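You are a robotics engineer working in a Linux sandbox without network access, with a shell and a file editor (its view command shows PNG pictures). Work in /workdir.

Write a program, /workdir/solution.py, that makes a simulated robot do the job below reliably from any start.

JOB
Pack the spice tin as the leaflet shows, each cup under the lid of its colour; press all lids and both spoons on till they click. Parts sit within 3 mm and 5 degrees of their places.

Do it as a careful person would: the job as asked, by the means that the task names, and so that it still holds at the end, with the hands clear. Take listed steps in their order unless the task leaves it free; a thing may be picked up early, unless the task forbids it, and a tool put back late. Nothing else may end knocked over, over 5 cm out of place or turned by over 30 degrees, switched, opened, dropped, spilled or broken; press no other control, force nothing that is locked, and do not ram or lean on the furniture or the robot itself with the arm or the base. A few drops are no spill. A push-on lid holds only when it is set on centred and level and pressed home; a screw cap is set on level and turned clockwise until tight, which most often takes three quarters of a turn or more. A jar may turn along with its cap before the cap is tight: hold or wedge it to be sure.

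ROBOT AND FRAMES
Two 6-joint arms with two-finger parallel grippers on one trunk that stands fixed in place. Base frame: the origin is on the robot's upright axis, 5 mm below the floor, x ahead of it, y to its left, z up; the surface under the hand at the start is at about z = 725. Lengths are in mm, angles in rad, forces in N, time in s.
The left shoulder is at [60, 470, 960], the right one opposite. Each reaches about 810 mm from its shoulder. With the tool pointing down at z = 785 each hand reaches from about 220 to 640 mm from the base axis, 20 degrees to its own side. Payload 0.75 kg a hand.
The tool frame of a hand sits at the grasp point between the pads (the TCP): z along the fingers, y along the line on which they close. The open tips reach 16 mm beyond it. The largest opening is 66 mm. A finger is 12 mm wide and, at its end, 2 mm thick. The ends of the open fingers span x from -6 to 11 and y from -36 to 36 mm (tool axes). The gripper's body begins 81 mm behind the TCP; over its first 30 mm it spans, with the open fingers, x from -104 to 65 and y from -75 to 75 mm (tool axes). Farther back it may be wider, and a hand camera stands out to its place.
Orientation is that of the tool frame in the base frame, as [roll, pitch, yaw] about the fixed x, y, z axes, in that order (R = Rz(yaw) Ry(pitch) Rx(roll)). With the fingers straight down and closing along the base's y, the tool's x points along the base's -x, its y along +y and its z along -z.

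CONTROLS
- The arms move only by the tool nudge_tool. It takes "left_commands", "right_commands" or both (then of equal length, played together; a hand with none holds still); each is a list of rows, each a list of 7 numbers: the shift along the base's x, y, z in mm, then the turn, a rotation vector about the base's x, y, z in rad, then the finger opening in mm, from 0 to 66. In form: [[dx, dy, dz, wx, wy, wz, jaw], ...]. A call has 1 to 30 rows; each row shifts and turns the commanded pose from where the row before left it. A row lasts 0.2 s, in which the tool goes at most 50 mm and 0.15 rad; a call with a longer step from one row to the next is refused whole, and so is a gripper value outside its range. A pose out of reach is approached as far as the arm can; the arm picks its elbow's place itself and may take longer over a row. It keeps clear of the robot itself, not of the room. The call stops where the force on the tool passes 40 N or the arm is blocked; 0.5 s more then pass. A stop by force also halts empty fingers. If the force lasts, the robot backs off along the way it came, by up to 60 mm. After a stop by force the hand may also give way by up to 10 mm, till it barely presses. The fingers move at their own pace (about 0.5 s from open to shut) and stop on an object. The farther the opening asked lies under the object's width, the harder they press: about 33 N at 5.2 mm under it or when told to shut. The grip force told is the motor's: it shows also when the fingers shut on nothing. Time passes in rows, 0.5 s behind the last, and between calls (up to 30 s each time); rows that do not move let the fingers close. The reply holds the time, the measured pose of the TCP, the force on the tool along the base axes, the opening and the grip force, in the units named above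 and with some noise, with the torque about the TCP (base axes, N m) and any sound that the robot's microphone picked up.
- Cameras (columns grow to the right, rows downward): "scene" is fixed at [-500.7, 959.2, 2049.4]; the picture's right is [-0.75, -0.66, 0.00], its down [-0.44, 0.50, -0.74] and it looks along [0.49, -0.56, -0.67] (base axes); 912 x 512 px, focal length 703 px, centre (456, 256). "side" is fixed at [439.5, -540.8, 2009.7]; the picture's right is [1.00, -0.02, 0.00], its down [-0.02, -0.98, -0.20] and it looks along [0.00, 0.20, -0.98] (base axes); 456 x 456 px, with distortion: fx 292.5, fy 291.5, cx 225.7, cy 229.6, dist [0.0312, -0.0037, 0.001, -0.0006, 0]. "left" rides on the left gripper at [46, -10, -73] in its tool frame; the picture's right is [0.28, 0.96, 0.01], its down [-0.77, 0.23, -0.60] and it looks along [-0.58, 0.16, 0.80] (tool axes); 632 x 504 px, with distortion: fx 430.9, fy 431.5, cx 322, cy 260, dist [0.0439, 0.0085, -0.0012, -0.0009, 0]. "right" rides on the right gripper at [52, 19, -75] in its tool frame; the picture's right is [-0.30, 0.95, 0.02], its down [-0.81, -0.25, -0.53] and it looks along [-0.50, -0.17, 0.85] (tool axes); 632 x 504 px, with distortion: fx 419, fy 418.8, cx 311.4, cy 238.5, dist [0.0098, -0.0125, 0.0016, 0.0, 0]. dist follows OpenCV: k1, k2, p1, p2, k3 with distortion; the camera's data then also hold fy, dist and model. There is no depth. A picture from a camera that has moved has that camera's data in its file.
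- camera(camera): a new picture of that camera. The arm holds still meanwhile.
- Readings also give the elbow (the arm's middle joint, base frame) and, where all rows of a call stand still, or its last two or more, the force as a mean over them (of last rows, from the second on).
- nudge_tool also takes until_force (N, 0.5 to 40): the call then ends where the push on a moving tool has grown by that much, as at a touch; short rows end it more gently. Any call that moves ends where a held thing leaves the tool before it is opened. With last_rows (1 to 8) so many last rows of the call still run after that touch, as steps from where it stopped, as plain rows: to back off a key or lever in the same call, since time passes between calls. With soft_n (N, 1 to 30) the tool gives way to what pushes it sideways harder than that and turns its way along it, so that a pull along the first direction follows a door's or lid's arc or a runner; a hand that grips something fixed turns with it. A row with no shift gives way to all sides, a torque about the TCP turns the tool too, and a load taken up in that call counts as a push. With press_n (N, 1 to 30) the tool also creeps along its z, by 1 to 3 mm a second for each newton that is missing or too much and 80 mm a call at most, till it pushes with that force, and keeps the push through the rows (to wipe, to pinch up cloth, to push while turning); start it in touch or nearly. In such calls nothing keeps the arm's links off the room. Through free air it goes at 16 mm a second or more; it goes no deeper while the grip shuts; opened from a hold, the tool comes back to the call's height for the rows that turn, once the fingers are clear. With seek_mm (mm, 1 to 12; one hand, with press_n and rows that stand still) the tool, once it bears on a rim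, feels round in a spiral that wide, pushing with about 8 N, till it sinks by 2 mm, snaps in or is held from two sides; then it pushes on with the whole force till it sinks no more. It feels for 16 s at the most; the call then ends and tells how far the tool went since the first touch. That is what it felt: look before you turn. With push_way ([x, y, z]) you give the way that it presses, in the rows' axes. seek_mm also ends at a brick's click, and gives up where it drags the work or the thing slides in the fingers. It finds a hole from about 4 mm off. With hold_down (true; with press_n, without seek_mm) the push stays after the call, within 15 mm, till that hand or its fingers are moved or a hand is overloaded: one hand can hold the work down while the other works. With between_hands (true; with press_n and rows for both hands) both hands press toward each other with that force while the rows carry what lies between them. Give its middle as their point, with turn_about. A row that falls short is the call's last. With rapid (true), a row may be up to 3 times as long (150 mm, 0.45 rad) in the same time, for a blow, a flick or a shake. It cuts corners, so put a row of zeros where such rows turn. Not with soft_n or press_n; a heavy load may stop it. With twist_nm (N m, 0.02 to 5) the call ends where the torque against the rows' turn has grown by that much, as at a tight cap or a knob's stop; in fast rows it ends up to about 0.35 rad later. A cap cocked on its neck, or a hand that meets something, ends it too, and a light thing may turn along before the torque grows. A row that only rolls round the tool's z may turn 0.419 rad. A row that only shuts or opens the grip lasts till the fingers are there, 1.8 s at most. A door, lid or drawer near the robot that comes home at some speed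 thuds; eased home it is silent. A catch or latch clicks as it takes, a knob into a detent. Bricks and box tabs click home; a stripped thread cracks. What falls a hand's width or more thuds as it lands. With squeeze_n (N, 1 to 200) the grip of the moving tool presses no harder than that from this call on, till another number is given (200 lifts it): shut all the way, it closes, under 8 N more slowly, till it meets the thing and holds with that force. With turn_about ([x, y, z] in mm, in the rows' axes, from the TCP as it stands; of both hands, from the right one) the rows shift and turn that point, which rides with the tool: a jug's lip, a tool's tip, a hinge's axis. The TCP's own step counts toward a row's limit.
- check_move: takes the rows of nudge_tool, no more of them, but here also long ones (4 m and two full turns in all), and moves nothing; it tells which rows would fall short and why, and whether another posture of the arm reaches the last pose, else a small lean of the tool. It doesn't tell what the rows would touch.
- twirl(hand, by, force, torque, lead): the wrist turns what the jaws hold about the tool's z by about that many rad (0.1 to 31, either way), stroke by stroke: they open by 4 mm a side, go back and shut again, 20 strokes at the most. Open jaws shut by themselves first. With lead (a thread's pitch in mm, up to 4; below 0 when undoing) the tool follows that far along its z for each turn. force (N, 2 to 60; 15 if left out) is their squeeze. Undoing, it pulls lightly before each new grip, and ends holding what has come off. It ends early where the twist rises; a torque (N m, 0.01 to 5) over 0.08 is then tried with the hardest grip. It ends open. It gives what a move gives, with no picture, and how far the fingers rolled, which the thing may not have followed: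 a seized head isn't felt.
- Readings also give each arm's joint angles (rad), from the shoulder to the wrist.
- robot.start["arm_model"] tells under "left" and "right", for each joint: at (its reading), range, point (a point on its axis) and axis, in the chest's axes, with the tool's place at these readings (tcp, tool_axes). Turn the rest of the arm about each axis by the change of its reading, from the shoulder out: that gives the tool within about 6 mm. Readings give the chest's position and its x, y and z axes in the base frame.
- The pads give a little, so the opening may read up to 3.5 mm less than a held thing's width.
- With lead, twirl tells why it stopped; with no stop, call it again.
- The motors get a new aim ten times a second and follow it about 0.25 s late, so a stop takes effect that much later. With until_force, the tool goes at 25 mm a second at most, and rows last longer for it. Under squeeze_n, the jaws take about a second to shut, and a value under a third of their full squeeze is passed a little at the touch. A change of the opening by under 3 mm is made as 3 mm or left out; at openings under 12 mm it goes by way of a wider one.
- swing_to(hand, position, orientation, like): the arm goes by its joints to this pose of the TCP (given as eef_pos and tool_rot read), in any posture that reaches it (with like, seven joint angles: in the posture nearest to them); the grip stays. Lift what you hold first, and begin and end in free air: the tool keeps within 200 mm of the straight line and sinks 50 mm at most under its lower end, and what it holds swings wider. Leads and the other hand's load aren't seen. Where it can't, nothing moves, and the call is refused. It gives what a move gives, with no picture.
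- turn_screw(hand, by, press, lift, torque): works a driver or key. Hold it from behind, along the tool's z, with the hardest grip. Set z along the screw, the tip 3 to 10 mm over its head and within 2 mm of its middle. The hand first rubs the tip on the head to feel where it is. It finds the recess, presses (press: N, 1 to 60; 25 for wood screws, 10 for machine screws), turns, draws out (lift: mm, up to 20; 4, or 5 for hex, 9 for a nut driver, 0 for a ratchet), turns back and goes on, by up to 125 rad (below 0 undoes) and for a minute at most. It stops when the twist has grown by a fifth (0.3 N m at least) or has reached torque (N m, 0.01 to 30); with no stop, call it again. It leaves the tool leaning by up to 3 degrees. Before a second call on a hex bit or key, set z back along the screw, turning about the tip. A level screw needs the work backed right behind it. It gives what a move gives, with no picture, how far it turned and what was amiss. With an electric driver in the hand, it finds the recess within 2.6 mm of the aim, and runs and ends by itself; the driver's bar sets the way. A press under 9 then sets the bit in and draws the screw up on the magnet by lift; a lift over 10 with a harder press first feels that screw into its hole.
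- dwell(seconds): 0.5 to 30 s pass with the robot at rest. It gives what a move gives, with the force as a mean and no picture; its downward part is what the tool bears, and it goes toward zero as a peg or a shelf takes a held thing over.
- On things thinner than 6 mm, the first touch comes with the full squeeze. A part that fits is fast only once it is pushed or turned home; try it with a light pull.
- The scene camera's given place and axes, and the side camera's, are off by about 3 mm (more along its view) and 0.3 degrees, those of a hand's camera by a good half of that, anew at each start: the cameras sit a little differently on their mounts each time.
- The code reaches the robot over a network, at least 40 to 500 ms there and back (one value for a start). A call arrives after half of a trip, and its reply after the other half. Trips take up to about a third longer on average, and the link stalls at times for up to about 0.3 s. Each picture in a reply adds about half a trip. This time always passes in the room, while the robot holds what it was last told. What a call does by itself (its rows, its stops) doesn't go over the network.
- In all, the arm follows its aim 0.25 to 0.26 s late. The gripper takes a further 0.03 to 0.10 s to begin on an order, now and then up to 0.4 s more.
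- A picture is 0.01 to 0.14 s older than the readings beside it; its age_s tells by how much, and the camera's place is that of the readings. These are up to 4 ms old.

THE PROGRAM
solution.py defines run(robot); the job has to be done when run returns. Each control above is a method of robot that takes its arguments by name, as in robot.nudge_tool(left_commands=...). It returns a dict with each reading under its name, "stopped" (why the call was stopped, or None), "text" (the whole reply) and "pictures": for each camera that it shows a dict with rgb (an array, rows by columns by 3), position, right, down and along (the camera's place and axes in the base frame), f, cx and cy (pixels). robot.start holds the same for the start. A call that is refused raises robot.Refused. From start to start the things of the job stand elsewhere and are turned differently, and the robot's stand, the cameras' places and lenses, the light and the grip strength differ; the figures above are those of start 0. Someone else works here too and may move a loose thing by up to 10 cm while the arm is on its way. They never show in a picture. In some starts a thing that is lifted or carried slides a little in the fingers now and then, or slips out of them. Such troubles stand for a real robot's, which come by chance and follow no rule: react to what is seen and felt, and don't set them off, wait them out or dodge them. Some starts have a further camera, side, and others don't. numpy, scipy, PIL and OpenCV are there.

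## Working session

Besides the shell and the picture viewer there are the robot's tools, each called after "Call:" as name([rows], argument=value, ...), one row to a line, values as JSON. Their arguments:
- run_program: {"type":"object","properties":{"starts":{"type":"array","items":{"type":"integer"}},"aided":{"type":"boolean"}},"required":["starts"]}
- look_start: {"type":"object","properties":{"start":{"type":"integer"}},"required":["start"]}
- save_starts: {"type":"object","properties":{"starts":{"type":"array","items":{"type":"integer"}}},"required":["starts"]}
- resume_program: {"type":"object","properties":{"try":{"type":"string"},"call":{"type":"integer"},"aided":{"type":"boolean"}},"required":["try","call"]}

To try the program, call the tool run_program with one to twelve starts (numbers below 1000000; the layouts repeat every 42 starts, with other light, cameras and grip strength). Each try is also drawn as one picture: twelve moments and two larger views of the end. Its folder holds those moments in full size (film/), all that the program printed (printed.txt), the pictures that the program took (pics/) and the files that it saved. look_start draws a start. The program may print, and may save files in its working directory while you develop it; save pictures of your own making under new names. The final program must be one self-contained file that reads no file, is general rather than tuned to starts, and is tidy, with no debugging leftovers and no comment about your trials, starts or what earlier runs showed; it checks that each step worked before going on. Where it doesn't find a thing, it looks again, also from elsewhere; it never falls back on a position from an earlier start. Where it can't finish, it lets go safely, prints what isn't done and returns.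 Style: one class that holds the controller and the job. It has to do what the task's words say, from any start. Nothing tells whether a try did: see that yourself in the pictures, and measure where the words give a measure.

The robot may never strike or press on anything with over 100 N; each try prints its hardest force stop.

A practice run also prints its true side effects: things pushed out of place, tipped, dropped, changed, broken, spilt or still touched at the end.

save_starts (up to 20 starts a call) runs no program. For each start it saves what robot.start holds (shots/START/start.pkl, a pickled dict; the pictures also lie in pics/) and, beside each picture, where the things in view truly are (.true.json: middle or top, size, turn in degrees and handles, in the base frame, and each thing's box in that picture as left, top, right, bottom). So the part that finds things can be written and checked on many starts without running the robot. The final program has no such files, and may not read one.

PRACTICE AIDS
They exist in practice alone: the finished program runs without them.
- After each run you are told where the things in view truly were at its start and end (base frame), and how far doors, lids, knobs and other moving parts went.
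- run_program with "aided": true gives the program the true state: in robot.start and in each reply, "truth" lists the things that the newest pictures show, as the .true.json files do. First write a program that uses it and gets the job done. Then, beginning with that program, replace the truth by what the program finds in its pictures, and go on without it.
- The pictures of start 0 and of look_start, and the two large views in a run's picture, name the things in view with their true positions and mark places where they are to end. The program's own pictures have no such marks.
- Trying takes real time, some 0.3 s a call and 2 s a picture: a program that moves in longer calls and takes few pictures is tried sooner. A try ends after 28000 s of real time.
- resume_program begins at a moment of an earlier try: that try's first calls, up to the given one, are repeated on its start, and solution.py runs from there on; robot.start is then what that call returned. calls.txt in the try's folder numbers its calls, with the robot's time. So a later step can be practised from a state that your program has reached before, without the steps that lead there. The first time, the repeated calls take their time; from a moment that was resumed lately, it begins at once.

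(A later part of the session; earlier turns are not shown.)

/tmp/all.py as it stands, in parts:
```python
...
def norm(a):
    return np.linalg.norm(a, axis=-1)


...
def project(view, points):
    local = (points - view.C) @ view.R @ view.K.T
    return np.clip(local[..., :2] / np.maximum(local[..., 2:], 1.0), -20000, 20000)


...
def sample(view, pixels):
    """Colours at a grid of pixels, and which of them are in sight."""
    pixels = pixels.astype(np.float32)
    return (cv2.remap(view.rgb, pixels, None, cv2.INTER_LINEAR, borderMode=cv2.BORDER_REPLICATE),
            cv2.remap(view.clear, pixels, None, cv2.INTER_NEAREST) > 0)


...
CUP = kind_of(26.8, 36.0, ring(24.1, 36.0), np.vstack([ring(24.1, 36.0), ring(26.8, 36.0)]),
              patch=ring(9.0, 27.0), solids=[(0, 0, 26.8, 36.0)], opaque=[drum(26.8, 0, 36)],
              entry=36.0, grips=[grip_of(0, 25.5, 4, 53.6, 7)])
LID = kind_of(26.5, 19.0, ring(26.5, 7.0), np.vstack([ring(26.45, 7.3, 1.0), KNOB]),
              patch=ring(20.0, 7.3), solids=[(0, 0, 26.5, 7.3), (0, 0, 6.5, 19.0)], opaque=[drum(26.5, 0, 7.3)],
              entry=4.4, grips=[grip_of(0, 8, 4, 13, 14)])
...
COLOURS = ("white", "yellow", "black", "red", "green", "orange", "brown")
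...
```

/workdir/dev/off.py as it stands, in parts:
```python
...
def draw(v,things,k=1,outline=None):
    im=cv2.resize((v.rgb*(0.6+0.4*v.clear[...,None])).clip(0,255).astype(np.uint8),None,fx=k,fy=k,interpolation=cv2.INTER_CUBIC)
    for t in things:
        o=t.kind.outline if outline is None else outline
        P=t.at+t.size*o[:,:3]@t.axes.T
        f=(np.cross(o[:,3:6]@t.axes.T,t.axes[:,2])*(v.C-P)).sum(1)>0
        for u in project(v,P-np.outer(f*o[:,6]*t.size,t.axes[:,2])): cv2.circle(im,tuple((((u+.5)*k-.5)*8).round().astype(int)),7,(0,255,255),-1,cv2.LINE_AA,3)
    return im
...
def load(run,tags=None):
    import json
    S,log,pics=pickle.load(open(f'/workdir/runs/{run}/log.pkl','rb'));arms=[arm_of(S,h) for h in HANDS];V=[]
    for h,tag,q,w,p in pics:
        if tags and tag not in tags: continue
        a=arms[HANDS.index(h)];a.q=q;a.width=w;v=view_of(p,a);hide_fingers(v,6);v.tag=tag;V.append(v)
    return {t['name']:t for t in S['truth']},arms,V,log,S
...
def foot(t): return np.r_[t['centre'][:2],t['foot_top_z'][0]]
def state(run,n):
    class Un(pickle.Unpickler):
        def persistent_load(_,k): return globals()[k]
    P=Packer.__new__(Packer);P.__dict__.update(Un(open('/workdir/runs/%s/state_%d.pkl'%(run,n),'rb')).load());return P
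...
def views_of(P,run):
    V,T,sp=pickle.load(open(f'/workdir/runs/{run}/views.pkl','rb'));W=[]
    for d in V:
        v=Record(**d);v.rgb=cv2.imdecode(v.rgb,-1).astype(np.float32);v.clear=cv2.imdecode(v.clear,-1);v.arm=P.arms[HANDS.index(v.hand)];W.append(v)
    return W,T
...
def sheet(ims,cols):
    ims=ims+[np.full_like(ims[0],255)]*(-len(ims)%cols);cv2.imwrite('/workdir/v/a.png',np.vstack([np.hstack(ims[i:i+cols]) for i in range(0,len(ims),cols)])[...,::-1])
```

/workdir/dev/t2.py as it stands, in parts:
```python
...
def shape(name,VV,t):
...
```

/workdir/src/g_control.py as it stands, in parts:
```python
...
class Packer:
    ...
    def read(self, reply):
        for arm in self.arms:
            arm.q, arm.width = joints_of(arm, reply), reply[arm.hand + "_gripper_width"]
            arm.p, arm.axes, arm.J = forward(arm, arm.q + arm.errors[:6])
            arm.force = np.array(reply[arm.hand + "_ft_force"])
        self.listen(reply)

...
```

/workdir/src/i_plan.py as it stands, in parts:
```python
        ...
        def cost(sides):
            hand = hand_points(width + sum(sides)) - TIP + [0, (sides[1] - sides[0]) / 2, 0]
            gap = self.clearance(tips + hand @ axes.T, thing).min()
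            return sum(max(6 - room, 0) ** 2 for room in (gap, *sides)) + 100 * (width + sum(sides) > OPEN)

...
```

```bash
cd /workdir && cat src/b_geom.py | sed -n 1,235p
```

```text
# ---------------------------------------------------------------- geometry

def turn(vector):
    """Rotation matrix of a rotation vector."""
    return cv2.Rodrigues(np.asarray(vector, float))[0]


def turn_of(matrix):
    """Rotation vector of a rotation matrix."""
    return Rotation.from_matrix(matrix).as_rotvec()


def norm(a):
    return np.linalg.norm(a, axis=-1)


def excess(vector, limit):
    """What a vector has beyond a given length."""
    return vector * (1 - limit / max(norm(vector), limit))


def wrap(angle):
    return (angle + np.pi) % (2 * np.pi) - np.pi


def way(angle):
    """Level unit vectors for headings."""
    return np.stack([np.cos(angle), np.sin(angle), np.zeros(np.shape(angle))], -1)


def heading_of(vector):
    return np.arctan2(vector[..., 1], vector[..., 0])


def tool_axes(heading, lean):
    """Fingers down with their tips swung by lean toward heading; they close level, across it."""
    return turn(UP * heading) @ turn([0, -lean, 0]) @ np.diag([-1.0, 1.0, -1.0])


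def forward(arm, q):
    """Tool place, tool axes and Jacobian at the joint angles q."""
    R, t = np.eye(3), np.zeros(3)
    axes, points = np.empty((6, 3)), np.empty((6, 3))
    for i, (axis, point, angle) in enumerate(zip(arm.hinges, arm.points, q - arm.q0)):
        axes[i], points[i] = R @ axis, R @ point + t
        R = R @ turn(axis * angle)
        t = points[i] - R @ point
    p = R @ arm.p0 + t
    return p, R @ arm.R0, np.vstack([np.cross(axes, p - points).T, axes.T])


def inverse(arm, p, R, seed, any_heading=False):
    """Joint angles near the seed that come closest to the tool pose."""
    q, weight = seed.copy(), np.array([1, 1, 1, 300, 300, 0.0 if any_heading else 150.0])
    for _ in range(80):
        at, axes, J = forward(arm, q)
        rest = R @ axes.T
        miss = np.r_[p - at, rest[2, 1], -rest[2, 0], np.arctan2(rest[1, 0] - rest[0, 1], rest[0, 0] + rest[1, 1])]
        J = J * weight[:, None]
        step = np.linalg.solve(J.T @ J + 30 * np.eye(6), J.T @ (miss * weight) + 5 * (seed - q))
        q = np.clip(q + step / max(1, np.abs(step).max() / 0.25), *arm.limits)
        if norm(step) < 1e-4:
            break
    return q


def posture(arm, p, R):
    """Rough joint angles for a tool pose, with the elbow up and the forearm unrolled."""
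    wrist = p - arm.tool_length * R[:, 2] - arm.shoulder
    heading, rise = heading_of(wrist), np.arcsin(wrist[2] / norm(wrist))
    bend = np.arccos(min(norm(wrist) / arm.span, 0.99))
    dip = np.arctan2(-R[2, 2], R[:, 2] @ way(heading))
    return np.array([arm.side * heading, np.pi / 2 - bend - rise - arm.straight, arm.straight + 2 * bend, 0,
                     dip - bend + rise, arm.side * wrap(heading + np.pi / 2 - heading_of(R[:, 1]))])


def bearing(arm, place):
    return heading_of(place - arm.shoulder)


def stretch(arm, p, R):
    """How far the wrist lies from the shoulder at a tool pose."""
    return norm(p - arm.tool_length * R[..., 2] - arm.shoulder)


def in_reach(arm, p, R, reach=EASY_REACH):
    """A tool place, drawn toward the shoulder as far as the arm needs."""
    for _ in range(200):
        if stretch(arm, p, R) > reach:
            p = p - 2 * way(bearing(arm, p))
    return p


def holds(arm):
    """Whether a load still keeps the fingers from where they were sent."""
    return arm.load is not None and arm.width - arm.jaw > 2.5


def load_place(arm):
    return arm.p + arm.axes @ arm.hold


def gaze(arm, spot, height, swing, lean):
    """A tool pose at a given height whose camera has the spot in sight, beside the fingers."""
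    axes = tool_axes(bearing(arm, spot) + swing * arm.side, lean)
    ray, eye = axes @ arm.eye_axes @ [0, -0.2, 1], axes @ arm.eye
    place = spot + ray * (height + eye[2] - spot[2]) / ray[2] - eye
    place[0] = max(place[0], 260)
    return in_reach(arm, place, axes), axes


def lead(arm, q, sense):
    """How far each joint's aim lies ahead of the joint while it moves in the given sense."""
    lever = np.abs(forward(arm, q)[2][2]) / 500
    friction = np.array([0.0025, 0.004 + 0.015 * lever[1], 0.004, 0.002, 0.003, 0.0015])
    return sense * friction - lever * [0, 0.024, 0.011, 0, 0, 0]


def arm_of(start, hand):
    """The record of one arm: its model, its calibration and what it was last told."""
    model, chest = start["arm_model"][hand], np.array(start["chest position"])
    axes = np.array(model["axis"])[JOINTS]
    arm = Record(hand=hand, q0=np.array(model["at"])[JOINTS], hinges=axes / norm(axes)[:, None],
                 points=np.array(model["point"])[JOINTS] + chest, p0=np.array(model["tcp"]) + chest,
                 R0=turn(turn_of(np.array(model["tool_axes"]).T)),
                 limits=np.array(model["range"])[JOINTS].T + [[0.02], [-0.02]])
    arm.shoulder, elbow, wrist = arm.points[[1, 2, 4]]
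    arm.side = -np.sign(arm.shoulder[1])  # the left arm mirrors the right one
    upper, fore = elbow - arm.shoulder, wrist - elbow
    arm.straight = arm.q0[2] - np.arccos(upper @ fore / norm(upper) / norm(fore))
    arm.limits[0, 2] = arm.straight + 0.25
    arm.span, arm.tool_length = norm(upper) + norm(fore), norm(arm.p0 - wrist)
    place, lens = camera_pose(start["pictures"][hand])
    arm.eye, arm.eye_axes = arm.R0.T @ (place - arm.p0), arm.R0.T @ lens
    arm.errors = np.zeros(12)  # joint zeros, then the camera's shift and turn on its bracket
    arm.q, arm.aim, arm.sense = arm.q0.copy(), arm.q0.copy(), np.zeros(6)
    arm.spare, arm.doubt = np.zeros(6), 3.0  # the lead that the model misses, and how little that is known
    arm.jaw, arm.width, arm.load, arm.parked = OPEN, OPEN, None, False
    return arm


def joints_of(arm, reply):
    """The joint readings, sharpened by the finer reading of the tool's place."""
    q = np.array(reply[arm.hand + "_joint angles"])[JOINTS]
    p, R, J = forward(arm, q)
    read = Rotation.from_euler("xyz", reply[arm.hand + "_tool_rot"]).as_matrix()
    weight = np.repeat([1 / 0.1, 1 / 0.0006], 3)
    miss, J = np.r_[reply[arm.hand + "_eef_pos"] - p, turn_of(read @ R.T)] * weight, J * weight[:, None]
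    return q + np.linalg.solve(J.T @ J + np.eye(6) / 0.0006 ** 2, J.T @ miss)


# ---------------------------------------------------------------- cameras

def camera_pose(picture):
    axes = np.c_[picture["right"], picture["down"], picture["along"]]
    return np.array(picture["position"], float), turn(turn_of(axes))


def view_of(picture, arm):
    """A hand's picture, freed of distortion, with the joint angles at which it was taken."""
    f, rgb = picture["f"], np.ascontiguousarray(picture["rgb"])
    K = np.array([[f, 0, picture["cx"]], [0, picture.get("fy", f), picture["cy"]], [0, 0, 1]], float)
    maps = cv2.initUndistortRectifyMap(K, np.array(picture.get("dist", np.zeros(5)), float), None, K,
                                       rgb.shape[1::-1], cv2.CV_32FC1)
    inside = np.pad(np.ones(np.subtract(rgb.shape[:2], 6), np.uint8), 3)
    view = Record(rgb=cv2.remap(rgb, *maps, cv2.INTER_CUBIC, borderMode=cv2.BORDER_REPLICATE).astype(np.float32),
                  clear=cv2.remap(inside, *maps, cv2.INTER_NEAREST) & inside,
                  K=K, arm=arm, slop=np.zeros(6), q=arm.q.copy(), width=arm.width)
    place, lens = camera_pose(picture)
    p, R, J = forward(arm, view.q)
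    axes = lens @ arm.eye_axes.T
    weight = np.repeat([1 / 0.1, 1 / 0.0004], 3)
    miss, J = np.r_[place - axes @ arm.eye - p, turn_of(axes @ R.T)] * weight, J * weight[:, None]
    view.q += np.linalg.solve(J.T @ J + np.eye(6) / 0.001 ** 2, J.T @ miss)
    pose_view(view)
    return view


def pose_view(view):
    """Puts the tool and the camera of a view where the calibration says that they were."""
    arm = view.arm
    p, axes, view.J = forward(arm, view.q + arm.errors[:6])
    view.p, view.axes = p + view.slop[:3], turn(view.slop[3:]) @ axes
    eye, lens = bracket(arm)
    view.C, view.R = view.p + view.axes @ eye, view.axes @ lens


def bracket(arm):
    """The calibrated place and axes of a hand's camera in its tool frame."""
    twist = turn(arm.errors[9:])
    return twist @ arm.eye + arm.errors[6:9], twist @ arm.eye_axes


def project(view, points):
    local = (points - view.C) @ view.R @ view.K.T
    return np.clip(local[..., :2] / np.maximum(local[..., 2:], 1.0), -20000, 20000)


def hide(view, corners, margin):
    """Marks what a convex body covers in a view as not to be looked at."""
    hull = cv2.convexHull(project(view, corners).round().astype(np.int32))
    cv2.fillConvexPoly(view.clear, hull, 0)
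    cv2.polylines(view.clear, [hull], True, 0, 2 * margin + 1)


def finger_corners(opening):
    """Corners by finger, section and corner, in tool axes."""
    return np.array([[[(x, side * (y + opening / 2), cut[0]) for x in cut[1:3] for y in cut[3:]]
                      for cut in FINGER] for side in (-1, 1)])


def hand_points(opening):
    """Points on the fingers and on the gripper's body, in tool axes."""
    corners = finger_corners(opening)
    corners = np.concatenate([corners, corners[:, :, 1::2].mean(2, keepdims=True)], 2)
    shares = np.linspace(0, 1, 14)[:, None, None, None] ** 1.3
    fingers = corners[:, 0] + shares * (corners[:, 1] - corners[:, 0])
    body = [(x, y * half, z) for x, half, z in ((70, 38, -55), (38, 80, -65), (0, 80, -65), (-38, 80, -65), (-108, 40, -70))
            for y in (-1, -0.5, 0, 0.5, 1)]
    return np.vstack([fingers.reshape(-1, 3), corners[:, 2:].reshape(-1, 3), body])


def hide_fingers(view, margin):
    for finger in finger_corners(view.width) @ view.axes.T + view.p:
        for i in range(len(finger) - 1):
            hide(view, np.vstack(finger[i:i + 2]), margin)


def sample(view, pixels):
    """Colours at a grid of pixels, and which of them are in sight."""
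    pixels = pixels.astype(np.float32)
    return (cv2.remap(view.rgb, pixels, None, cv2.INTER_LINEAR, borderMode=cv2.BORDER_REPLICATE),
            cv2.remap(view.clear, pixels, None, cv2.INTER_NEAREST) > 0)
```

```bash
cd /workdir && cat > dev/a_col.py <<'E'
exec(open('/workdir/dev/off.py').read())
import os
SP=dict(zip(COLOURS,'salt turmeric mustard chilli cardamom masala cumin'.split()))
out={}
for f in sorted(glob.glob('/workdir/runs/*/views.pkl')):
    run=f.split('/')[-2]
    if int(run[:3])<30: continue
    try:
        n=min(int(g.split('_')[-1][:-4]) for g in glob.glob(f'/workdir/runs/{run}/state_*.pkl'));P=state(run,n);V,T=views_of(P,run)
    except Exception as e: print(run,'skip',str(e)[:50]);continue
    if not T: continue
    off=P.tin.at-foot(T['round spice tin']);d={}
    for what,things in (('cup',P.cups),('lid',P.lids)):
        tp=np.array([foot(T[SP[c]+' cup' if what=='cup' else c+' cup lid'])+off for c in COLOURS])
        D=norm((tp[:,None]-np.array([t.at for t in things]))[...,:2]);idx=D.argmin(1)
        if (idx!=np.arange(7)).any() or D.min(1).max()>20: print(run,what,idx,D.min(1))
        rows=[]
        for i in idx:
            t=things[i];r=[]
            for v in V:
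                spots=t.at+t.size*t.kind.patch[:,:3]@t.axes.T
                c,s=sample(v,project(v,spots[None]));ray=v.C-t.at
                r.append(np.r_[np.median(c[s],0) if s.any() else [0,0,0],s.mean(),ray[2]/norm(ray),norm(ray),v.hand=='left'])
            rows.append(r)
        d[what]=np.array(rows);d[what+'_used']=np.array([things[i].colour for i in idx])
    out[run]=d
pickle.dump(out,open('/workdir/v/col.pkl','wb'));print(len(out))
E
time python dev/a_col.py
```

```text
049_start18 skip min() iterable argument is empty
051_start48 cup [0 1 2 5 4 3 6] [1.93 2.79 2.12 3.12 1.48 1.44 1.5 ]
43
real	0m14.262s
user	0m13.393s
sys	0m0.671s
```

```bash
cd /workdir && cat > /tmp/t.py <<'E'
exec(open('/workdir/dev/off.py').read())
D=pickle.load(open('/workdir/v/col.pkl','rb'))
d=D['051_start48']
print(np.exp(d['cup_used'])-15)
for i in (3,5):
    print(COLOURS[i]);r=d['cup'][i];k=np.where(r[:,3]>0.3)[0];k=k[np.argsort(-r[k,4])];print(np.c_[k,r[k]])
run='051_start48'
n=min(int(g.split('_')[-1][:-4]) for g in glob.glob(f'/workdir/runs/{run}/state_*.pkl'));P=state(run,n);V,T=views_of(P,run)
r=d['cup'][3];k=np.where(r[:,3]>0.3)[0];k=k[np.argsort(-r[k,4])][:3]
r=d['cup'][5];k2=np.where(r[:,3]>0.3)[0];k2=k2[np.argsort(-r[k2,4])][:3]
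sheet([draw(V[i],[P.cups[3],P.cups[5]],outline=CUP.patch) for i in list(k)+list(k2)],3)
E
python /tmp/t.py
```

```text
[[254.56 254.52 254.22]
 [243.28 157.49  20.35]
 [ 99.26  74.66  64.54]
 [252.57  72.91  62.73]
 [203.54 221.75 119.65]
 [168.06  70.46  30.46]
 [162.99 115.4   67.45]]
red
[[  0.   254.86  76.33  65.57   1.     1.   431.65   0.  ]
 [ 29.   245.    65.73  57.02   1.     0.99 267.81   0.  ]
 [  3.   254.45  72.91  62.2    1.     0.98 446.73   0.  ]
 [  1.   242.66  67.86  57.83   1.     0.97 442.21   0.  ]
 [ 28.   254.79  72.55  63.64   1.     0.93 258.57   0.  ]
 [  2.   253.22  74.51  64.03   1.     0.86 487.39   0.  ]
 [ 27.   254.2   70.87  62.13   1.     0.85 228.99   0.  ]
 [  4.   238.71  66.06  57.76   1.     0.78 547.81   0.  ]
 [ 16.   198.12 172.22 150.83   1.     0.43 572.64   1.  ]
 [ 14.   175.68 153.77 140.02   1.     0.38 699.78   1.  ]]
orange
[[  1.   162.84  68.95  27.98   1.     0.91 468.95   0.  ]
 [  3.   178.97  75.19  31.62   1.     0.88 495.7    0.  ]
 [ 29.   162.58  68.53  29.63   0.52   0.86 311.14   0.  ]
 [ 28.   159.72  66.6   27.59   1.     0.85 282.53   0.  ]
 [  2.   167.    69.37  29.78   1.     0.81 517.75   0.  ]
 [ 25.   161.98  67.83  29.82   1.     0.61 382.32   0.  ]
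 [ 27.   175.79  78.06  35.89   1.     0.58 333.4    0.  ]
 [ 12.   140.29  69.28  37.32   1.     0.51 826.05   1.  ]
 [ 16.   142.93  70.96  54.38   1.     0.43 580.54   1.  ]
 [ 14.   105.68  77.47  54.83   1.     0.36 735.74   1.  ]]
```

View /workdir/v/a.png

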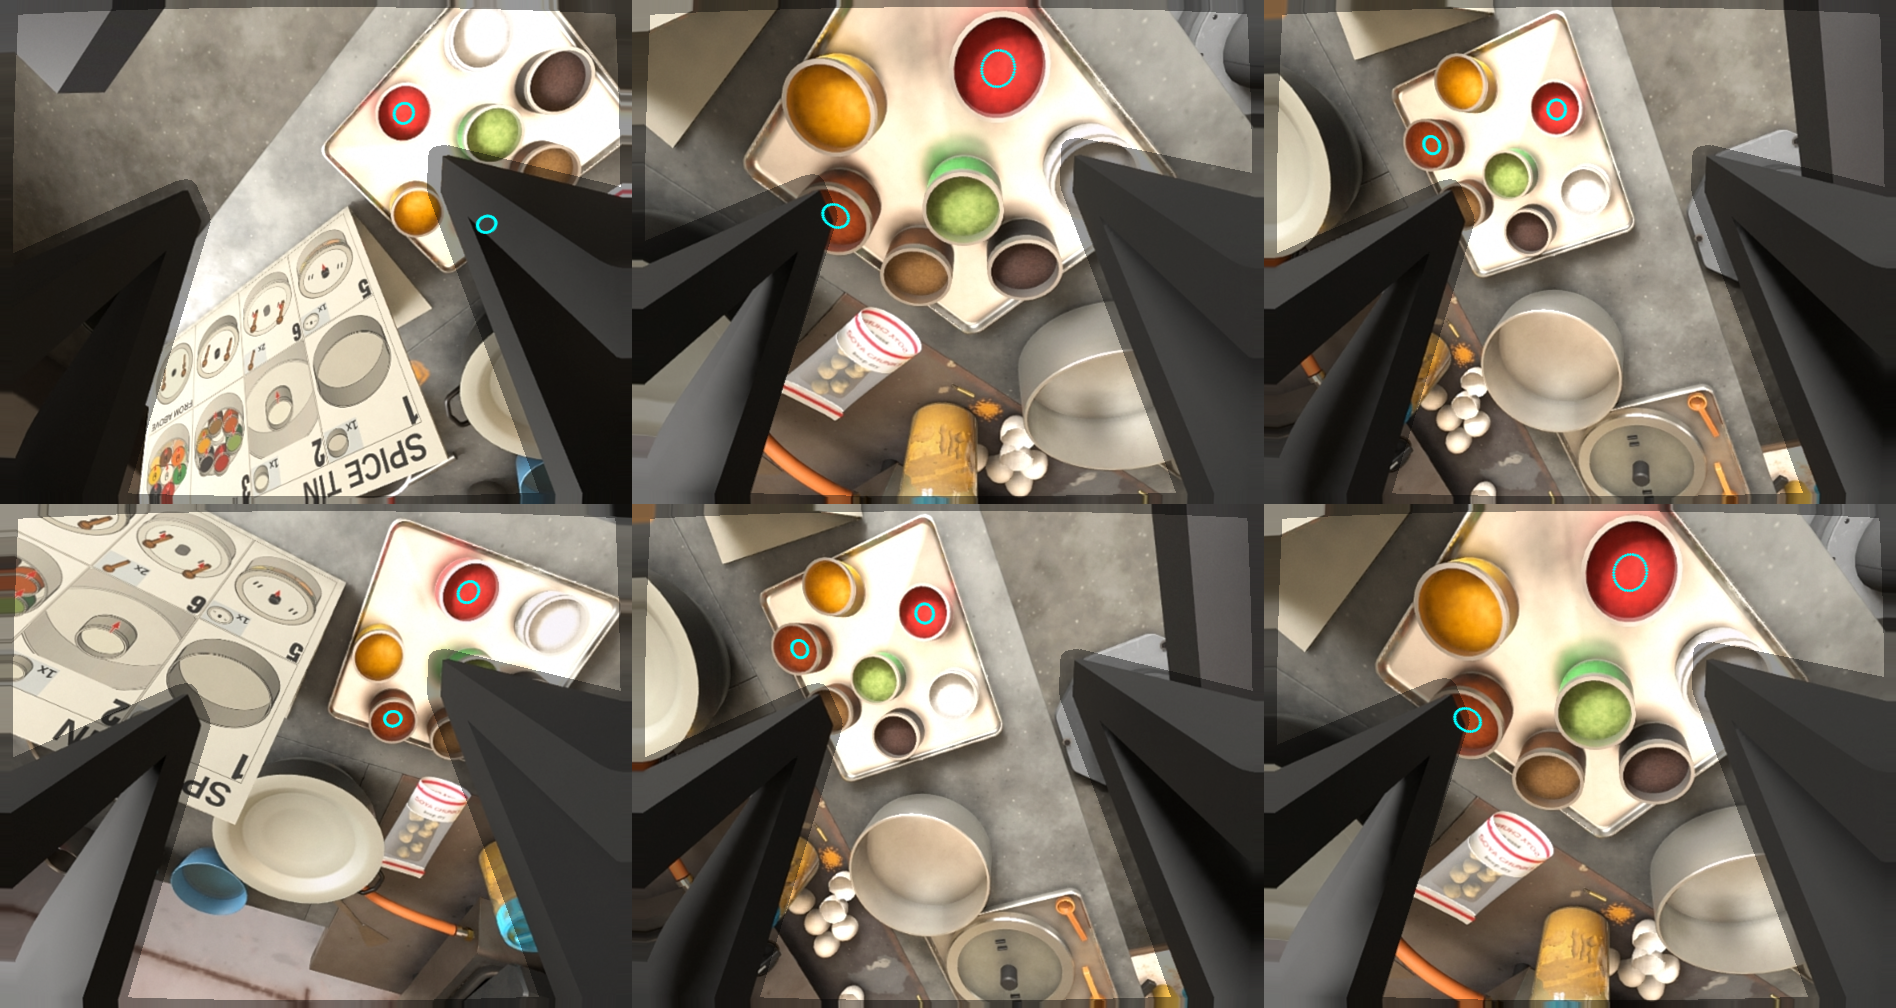

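```bash
cd /workdir && cat > /tmp/t.py <<'E'
exec(open('/workdir/dev/off.py').read())
from itertools import permutations
D=pickle.load(open('/workdir/v/col.pkl','rb'))
U={}
for k,d in D.items(): U[k.split('start')[1]]=d
print(len(U))
PERM=np.array(list(permutations(range(7))))
for what,K in (('cup',CUP),('lid',LID)):
    X=np.array([np.exp(d[what+'_used'])-15 for d in U.values()])
    print(what);print(np.c_[np.median(X,0),X.min(0),X.max(0)])
    for c in (5,15,30):
        L=np.log(X+c);M=(L-L.mean(1,keepdims=True)).mean(0);Rr=L-L.mean(1,keepdims=True)-M
        B=np.array([[1,1,1]/np.sqrt(3),[1,0,-1]/np.sqrt(2),[1,-2,1]/np.sqrt(6)])
        print('c',c);print(np.c_[M@B.T,(Rr@B.T).std(0),np.abs(Rr@B.T).max(0)])
        C=np.cov(Rr.reshape(-1,3).T);w,E=np.linalg.eigh(C);print(np.sqrt(w),E.T)
E
python /tmp/t.py
```

```text
34
cup
[[231.54 224.6  211.82 176.89 162.9  149.43 254.69 254.58 254.22]
 [213.42 147.28  19.08 144.3  111.24   2.63 254.12 188.01  41.13]
 [ 69.33  53.74  45.54  51.2   41.49  33.99  99.26  74.66  64.54]
 [165.77  45.51  29.22 122.02  32.65  13.17 252.57  72.91  62.73]
 [135.3  148.02  77.59  89.93 113.54  59.61 203.54 221.75 119.65]
 [181.36  82.76  34.59 117.02  52.79  13.57 213.51 111.08  53.21]
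 [132.62  96.51  55.45  69.81  55.44  30.21 175.01 128.81  75.7 ]]
c 5
[[ 1.46 -0.66  0.09  0.15  0.11  0.06  0.39  0.21  0.13]
 [-0.1   0.85 -0.51  0.24  0.25  0.14  0.47  0.6   0.35]
 [-0.83 -0.44  0.14  0.14  0.08  0.05  0.46  0.19  0.11]
 [-0.65  0.4   0.43  0.17  0.1   0.07  0.49  0.39  0.14]
 [ 0.39 -0.37 -0.2   0.16  0.08  0.04  0.43  0.21  0.11]
 [-0.23  0.38  0.04  0.18  0.08  0.04  0.54  0.31  0.18]
 [-0.04 -0.15  0.01  0.17  0.06  0.03  0.49  0.16  0.08]]
[0.02 0.1  0.2 ] [[ 0.74 -0.68  0.02]
 [ 0.64  0.69 -0.34]
 [ 0.22  0.26  0.94]]
c 15
[[ 1.32 -0.57  0.07  0.13  0.08  0.04  0.34  0.16  0.09]
 [-0.03  0.7  -0.41  0.17  0.16  0.09  0.35  0.35  0.2 ]
 [-0.77 -0.39  0.11  0.11  0.06  0.03  0.38  0.13  0.08]
 [-0.57  0.34  0.39  0.15  0.08  0.05  0.42  0.28  0.13]
 [ 0.32 -0.31 -0.2   0.14  0.06  0.03  0.37  0.16  0.08]
 [-0.21  0.34  0.05  0.16  0.06  0.03  0.49  0.24  0.13]
 [-0.07 -0.12 -0.    0.15  0.04  0.02  0.42  0.1   0.05]]
[0.02 0.08 0.15] [[ 0.72 -0.7   0.03]
 [ 0.61  0.6  -0.52]
 [ 0.34  0.39  0.86]]
c 30
[[ 1.17 -0.48  0.05  0.11  0.06  0.03  0.29  0.13  0.07]
 [ 0.01  0.57 -0.33  0.13  0.11  0.06  0.27  0.25  0.14]
 [-0.69 -0.33  0.09  0.09  0.04  0.02  0.31  0.09  0.06]
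 [-0.48  0.29  0.34  0.12  0.06  0.04  0.34  0.2   0.11]
 [ 0.25 -0.25 -0.19  0.13  0.04  0.02  0.32  0.12  0.06]
 [-0.19  0.3   0.06  0.13  0.05  0.03  0.42  0.18  0.09]
 [-0.08 -0.09 -0.01  0.12  0.03  0.01  0.36  0.07  0.04]]
[0.02 0.06 0.12] [[-0.7   0.72 -0.04]
 [-0.56 -0.51  0.65]
 [-0.44 -0.47 -0.76]]
lid
[[233.63 227.   211.33 183.59 182.79 161.44 254.89 254.88 254.57]
 [228.19 183.48  57.68 175.08 146.25  18.08 254.99 248.54 118.31]
 [ 75.15  71.1   65.73  55.88  55.43  49.65  98.1   91.49  91.2 ]
 [198.32  73.38  59.06 131.02  54.62  29.03 235.88  90.92  91.33]
 [ 94.39 153.59  85.17  65.85 111.37  60.31 125.72 204.9  115.14]
 [231.61 129.98  64.19 172.81  94.5   24.37 254.81 168.28  98.53]
 [139.33  99.02  68.   100.27  78.78  48.73 181.08 129.22  96.2 ]]
c 5
[[ 1.11 -0.42  0.07  0.12  0.07  0.04  0.38  0.21  0.1 ]
 [ 0.27  0.47 -0.31  0.12  0.14  0.07  0.3   0.38  0.21]
 [-0.78 -0.39  0.08  0.12  0.07  0.04  0.29  0.2   0.1 ]
 [-0.33  0.32  0.41  0.1   0.07  0.05  0.21  0.14  0.16]
 [-0.12 -0.42 -0.34  0.09  0.1   0.04  0.19  0.25  0.09]
 [ 0.08  0.43  0.02  0.08  0.09  0.04  0.23  0.29  0.11]
 [-0.24 -0.    0.08  0.09  0.04  0.02  0.26  0.14  0.06]]
[0.03 0.06 0.12] [[ 0.66 -0.74  0.12]
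 [ 0.75  0.62 -0.24]
 [ 0.1   0.24  0.96]]
c 15
[[ 1.03 -0.38  0.06  0.11  0.06  0.03  0.33  0.16  0.08]
 [ 0.26  0.43 -0.28  0.1   0.12  0.06  0.23  0.29  0.15]
 [-0.72 -0.36  0.07  0.11  0.06  0.03  0.26  0.17  0.08]
 [-0.3   0.29  0.37  0.09  0.06  0.04  0.19  0.12  0.14]
 [-0.12 -0.38 -0.32  0.08  0.08  0.03  0.17  0.21  0.08]
 [ 0.08  0.4   0.03  0.07  0.08  0.04  0.2   0.23  0.09]
 [-0.23 -0.    0.07  0.08  0.04  0.02  0.23  0.11  0.05]]
[0.03 0.06 0.11] [[ 0.65 -0.75  0.13]
 [ 0.75  0.6  -0.29]
 [ 0.14  0.28  0.95]]
c 30
[[ 0.93 -0.33  0.05  0.09  0.05  0.03  0.29  0.12  0.05]
 [ 0.25  0.38 -0.24  0.08  0.09  0.05  0.18  0.21  0.11]
 [-0.65 -0.32  0.06  0.09  0.05  0.03  0.23  0.13  0.06]
 [-0.26  0.26  0.34  0.08  0.05  0.04  0.16  0.11  0.13]
 [-0.12 -0.34 -0.29  0.07  0.07  0.03  0.15  0.16  0.08]
 [ 0.07  0.36  0.03  0.06  0.06  0.03  0.18  0.17  0.07]
 [-0.22 -0.    0.07  0.07  0.03  0.01  0.21  0.09  0.03]]
[0.03 0.05 0.09] [[ 0.64 -0.76  0.15]
 [ 0.75  0.56 -0.35]
 [ 0.18  0.33  0.93]]
```

```bash
cd /workdir && cat > /tmp/t.py <<'E'
exec(open('/workdir/dev/off.py').read())
from itertools import permutations
D=pickle.load(open('/workdir/v/col.pkl','rb'))
U={}
for k,d in D.items(): U[k.split('start')[1]]=d
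PERM=np.array(list(permutations(range(7))))
rng=np.random.default_rng(0)
def tint(X,c,W): return np.log(X+c)@W.T
def mk(a,b): return np.array([[1,-1,0],[0,a,-a],[b/2,b/2,0]])
for what,K in (('cup',CUP),('lid',LID)):
    X=np.array([np.exp(d[what+'_used'])-15 for d in U.values()]);ref=np.median(X,0)
    print(what,ref.round().astype(int).tolist())
    G=np.where(rng.random((200,)+X.shape[:2])<.4,1.5,1)*np.exp(rng.normal(0,.1,(200,)+X.shape[:2]))
    Y=np.minimum(X*G[...,None]*.9,255)
    for name,c,W in [('old',15,np.eye(3))]+[((a,b),c,mk(a,b)) for c in (15,30) for a in (.3,.5,.7) for b in (.15,.25,.4)]:
        R=tint(ref,c,W);R=R-R.mean(0);m=[]
        for x in X:
            s=tint(x,c,W);s=s-s.mean(0);A=norm(R[:,None]-s)**2;cost=A[np.arange(7),PERM].sum(1);RR=(norm(R[:,None]-R)**2)[np.arange(7),PERM].sum(1)
            m.append(((cost[1:]-cost[0])/RR[1:]).min())
        bad=0
        for y in Y.reshape(-1,7,3):
            s=tint(y,c,W);s=s-s.mean(0);bad+=(linear_sum_assignment(norm(R[:,None]-s)**2)[1]!=np.arange(7)).any()
        print(name,c,np.sort(m)[:4],bad/Y.shape[0]/Y.shape[1])
E
python /tmp/t.py
```

```text
cup [[232, 225, 212], [213, 147, 19], [69, 54, 46], [166, 46, 29], [135, 148, 78], [181, 83, 35], [133, 97, 55]]
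old 15 [-0.43  0.14  0.24  0.32] 0.29838235294117643
(0.3, 0.15) 15 [0.56 0.59 0.69 0.75] 0.0008823529411764705
(0.3, 0.25) 15 [0.58 0.6  0.67 0.7 ] 0.0008823529411764705
(0.3, 0.4) 15 [0.56 0.61 0.63 0.7 ] 0.008823529411764706
(0.5, 0.15) 15 [0.49 0.59 0.68 0.74] 0.0
(0.5, 0.25) 15 [0.49 0.59 0.69 0.75] 0.0
(0.5, 0.4) 15 [0.51 0.59 0.67 0.69] 0.00029411764705882356
(0.7, 0.15) 15 [0.38 0.59 0.68 0.73] 0.0
(0.7, 0.25) 15 [0.38 0.59 0.68 0.73] 0.0
(0.7, 0.4) 15 [0.4  0.59 0.68 0.73] 0.0
(0.3, 0.15) 30 [0.59 0.62 0.68 0.71] 0.0005882352941176471
(0.3, 0.25) 30 [0.61 0.61 0.63 0.69] 0.0005882352941176471
(0.3, 0.4) 30 [0.52 0.64 0.65 0.7 ] 0.008529411764705883
(0.5, 0.15) 30 [0.58 0.62 0.68 0.76] 0.0
(0.5, 0.25) 30 [0.58 0.62 0.69 0.73] 0.0
(0.5, 0.4) 30 [0.6  0.62 0.63 0.69] 0.00029411764705882356
(0.7, 0.15) 30 [0.48 0.62 0.68 0.76] 0.0
(0.7, 0.25) 30 [0.49 0.62 0.69 0.76] 0.0
(0.7, 0.4) 30 [0.5  0.62 0.69 0.71] 0.0
lid [[234, 227, 211], [228, 183, 58], [75, 71, 66], [198, 73, 59], [94, 154, 85], [232, 130, 64], [139, 99, 68]]
old 15 [0.45 0.56 0.57 0.57] 0.30161764705882355
(0.3, 0.15) 15 [0.44 0.51 0.6  0.62] 0.09911764705882353
(0.3, 0.25) 15 [0.47 0.54 0.62 0.64] 0.08411764705882352
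(0.3, 0.4) 15 [0.52 0.56 0.62 0.67] 0.05073529411764706
(0.5, 0.15) 15 [0.5  0.54 0.59 0.67] 0.06058823529411765
(0.5, 0.25) 15 [0.52 0.57 0.62 0.68] 0.0461764705882353
(0.5, 0.4) 15 [0.55 0.59 0.62 0.7 ] 0.024852941176470588
(0.7, 0.15) 15 [0.55 0.57 0.59 0.7 ] 0.022205882352941176
(0.7, 0.25) 15 [0.57 0.58 0.62 0.7 ] 0.016029411764705882
(0.7, 0.4) 15 [0.59 0.61 0.62 0.7 ] 0.007647058823529412
(0.3, 0.15) 30 [0.45 0.52 0.57 0.62] 0.09544117647058824
(0.3, 0.25) 30 [0.48 0.55 0.59 0.64] 0.08058823529411765
(0.3, 0.4) 30 [0.52 0.57 0.62 0.64] 0.05205882352941177
(0.5, 0.15) 30 [0.5  0.56 0.61 0.63] 0.06029411764705882
(0.5, 0.25) 30 [0.52 0.58 0.64 0.64] 0.046911764705882354
(0.5, 0.4) 30 [0.56 0.6  0.64 0.67] 0.02676470588235294
(0.7, 0.15) 30 [0.56 0.59 0.61 0.68] 0.023676470588235295
(0.7, 0.25) 30 [0.57 0.6  0.64 0.69] 0.017941176470588235
(0.7, 0.4) 30 [0.6  0.62 0.64 0.7 ] 0.008970588235294117
```

```bash
cd /workdir && cat > /tmp/t.py <<'E'
exec(open('/workdir/dev/off.py').read())
from itertools import permutations
D=pickle.load(open('/workdir/v/col.pkl','rb'))
U={}
for k,d in D.items(): U[k.split('start')[1]]=d
PERM=np.array(list(permutations(range(7))))
rng=np.random.default_rng(0)
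gains=np.linspace(-.6,.7,27)
def costs(x,ref,c,W,lam,it):
    tint=lambda X:np.log(np.minimum(X,255)+c)@W.T
    miss=tint(x)[:,None]-tint(ref[:,None,None]*np.exp(gains)[:,None]);cast=0;light=0
    for _ in range(it):
        A=norm(miss-cast)**2+(lam*(gains-light))**2;g=A.argmin(2);A=A.min(2);i,j=linear_sum_assignment(A)
        cast=miss[i,j,g[i,j]].mean(0);light=gains[g[i,j]].mean()
    return A,j
for what,K in (('cup',CUP),('lid',LID)):
    X=np.array([np.exp(d[what+'_used'])-15 for d in U.values()]);ref=np.median(X,0)
    G=np.where(rng.random((60,)+X.shape[:2])<.4,1.5,1)*np.exp(rng.normal(0,.1,(60,)+X.shape[:2]))
    Y=np.minimum(X*G[...,None]*.9,255)
    for c,a,lam,it in product((25,),(.35,.5,.7),(.15,.25,.4),(1,2)):
        W=np.array([[1,-1,0],[0,a,-a],[.5,.5,0]]);m=[]
        RR=costs(ref,ref,c,W,lam,1)[0][np.arange(7),PERM].sum(1)
        for x in X:
            cost=costs(x,ref,c,W,lam,it)[0][np.arange(7),PERM].sum(1);m.append(((cost[1:]-cost[0])/RR[1:]).min())
        bad=np.mean([(costs(y,ref,c,W,lam,it)[1]!=np.arange(7)).any() for y in Y.reshape(-1,7,3)])
        print(what,c,a,lam,it,np.sort(m)[:4],'%.4f'%bad)
E
python /tmp/t.py
```

```text
cup 25 0.35 0.15 1 [0.36 0.52 0.55 0.6 ] 0.0015
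cup 25 0.35 0.15 2 [0.52 0.55 0.59 0.6 ] 0.0015
cup 25 0.35 0.25 1 [0.41 0.55 0.6  0.61] 0.0025
cup 25 0.35 0.25 2 [0.55 0.6  0.61 0.64] 0.0025
cup 25 0.35 0.4 1 [0.5  0.54 0.62 0.62] 0.0098
cup 25 0.35 0.4 2 [0.54 0.61 0.63 0.68] 0.0098
cup 25 0.5 0.15 1 [0.39 0.48 0.56 0.57] 0.0000
cup 25 0.5 0.15 2 [0.39 0.56 0.6  0.63] 0.0000
cup 25 0.5 0.25 1 [0.42 0.5  0.6  0.6 ] 0.0005
cup 25 0.5 0.25 2 [0.41 0.61 0.61 0.66] 0.0005
cup 25 0.5 0.4 1 [0.49 0.56 0.6  0.61] 0.0025
cup 25 0.5 0.4 2 [0.47 0.6  0.62 0.68] 0.0025
cup 25 0.7 0.15 1 [0.28 0.53 0.57 0.58] 0.0000
cup 25 0.7 0.15 2 [0.27 0.58 0.58 0.68] 0.0000
cup 25 0.7 0.25 1 [0.31 0.55 0.58 0.61] 0.0000
cup 25 0.7 0.25 2 [0.29 0.6  0.62 0.69] 0.0000
cup 25 0.7 0.4 1 [0.36 0.6  0.61 0.63] 0.0000
cup 25 0.7 0.4 2 [0.34 0.6  0.64 0.67] 0.0000
lid 25 0.35 0.15 1 [0.43 0.45 0.47 0.54] 0.0015
lid 25 0.35 0.15 2 [0.43 0.45 0.48 0.48] 0.0005
lid 25 0.35 0.25 1 [0.47 0.49 0.52 0.56] 0.0015
lid 25 0.35 0.25 2 [0.47 0.49 0.5  0.51] 0.0015
lid 25 0.35 0.4 1 [0.55 0.57 0.59 0.61] 0.0029
lid 25 0.35 0.4 2 [0.56 0.57 0.57 0.57] 0.0034
lid 25 0.5 0.15 1 [0.45 0.47 0.52 0.54] 0.0005
lid 25 0.5 0.15 2 [0.45 0.48 0.49 0.51] 0.0005
lid 25 0.5 0.25 1 [0.49 0.49 0.52 0.59] 0.0000
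lid 25 0.5 0.25 2 [0.49 0.5  0.52 0.52] 0.0000
lid 25 0.5 0.4 1 [0.55 0.57 0.58 0.61] 0.0010
lid 25 0.5 0.4 2 [0.56 0.56 0.57 0.57] 0.0005
lid 25 0.7 0.15 1 [0.45 0.54 0.54 0.58] 0.0010
lid 25 0.7 0.15 2 [0.45 0.48 0.53 0.54] 0.0005
lid 25 0.7 0.25 1 [0.49 0.52 0.58 0.59] 0.0005
lid 25 0.7 0.25 2 [0.49 0.49 0.52 0.58] 0.0000
lid 25 0.7 0.4 1 [0.52 0.57 0.59 0.64] 0.0000
lid 25 0.7 0.4 2 [0.54 0.56 0.57 0.59] 0.0000
```

```bash
cd /workdir && cat > /tmp/t.py <<'E'
exec(open('/workdir/dev/off.py').read())
D=pickle.load(open('/workdir/v/col.pkl','rb'))
U={}
for k,d in D.items(): U[k.split('start')[1]]=d
def contrast(seen, colour):
    light = np.linspace(-0.7, 0.7, 29)[:, None]
    change = np.log((seen + 25) / (np.minimum(colour * np.exp(light), 255) + 25))
    return norm(np.c_[change @ [[1, 0, .5], [-1, .5, .5], [0, -.5, 0]], 0.3 * light]).min()
def old(a,b):
    c=np.log((a+15)/(b+15));return norm(c-.7*c.mean())
for what in ('cup','lid'):
  for f in (old,contrast):
    own=[];oth=[];wrong=0
    for d in U.values():
        X=np.exp(d[what+'_used'])-15
        for i in range(7):
            for r in d[what][i]:
                if r[3]>.6 and r[4]>.78:
                    c=np.array([f(r[:3],x) for x in X]);own.append(c[i]);oth.append(np.delete(c,i).min());wrong+=c.argmin()!=i
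    print(what,f.__name__,len(own),wrong,np.percentile(own,[50,90,99,99.7,100]),np.percentile(oth,[0,1,10,50]))
E
python /tmp/t.py; grep -n "colour" src/j_skills.py src/i_plan.py src/g_control.py src/k_job.py
```

```text
cup old 1493 2 [0.03 0.07 0.14 0.29 0.75] [0.24 0.26 0.28 0.36]
cup contrast 1493 0 [0.02 0.05 0.09 0.13 0.32] [0.14 0.16 0.21 0.32]
lid old 1320 4 [0.03 0.11 0.31 0.48 0.56] [0.15 0.24 0.29 0.39]
lid contrast 1320 2 [0.03 0.08 0.17 0.22 0.24] [0.1  0.14 0.21 0.29]
```

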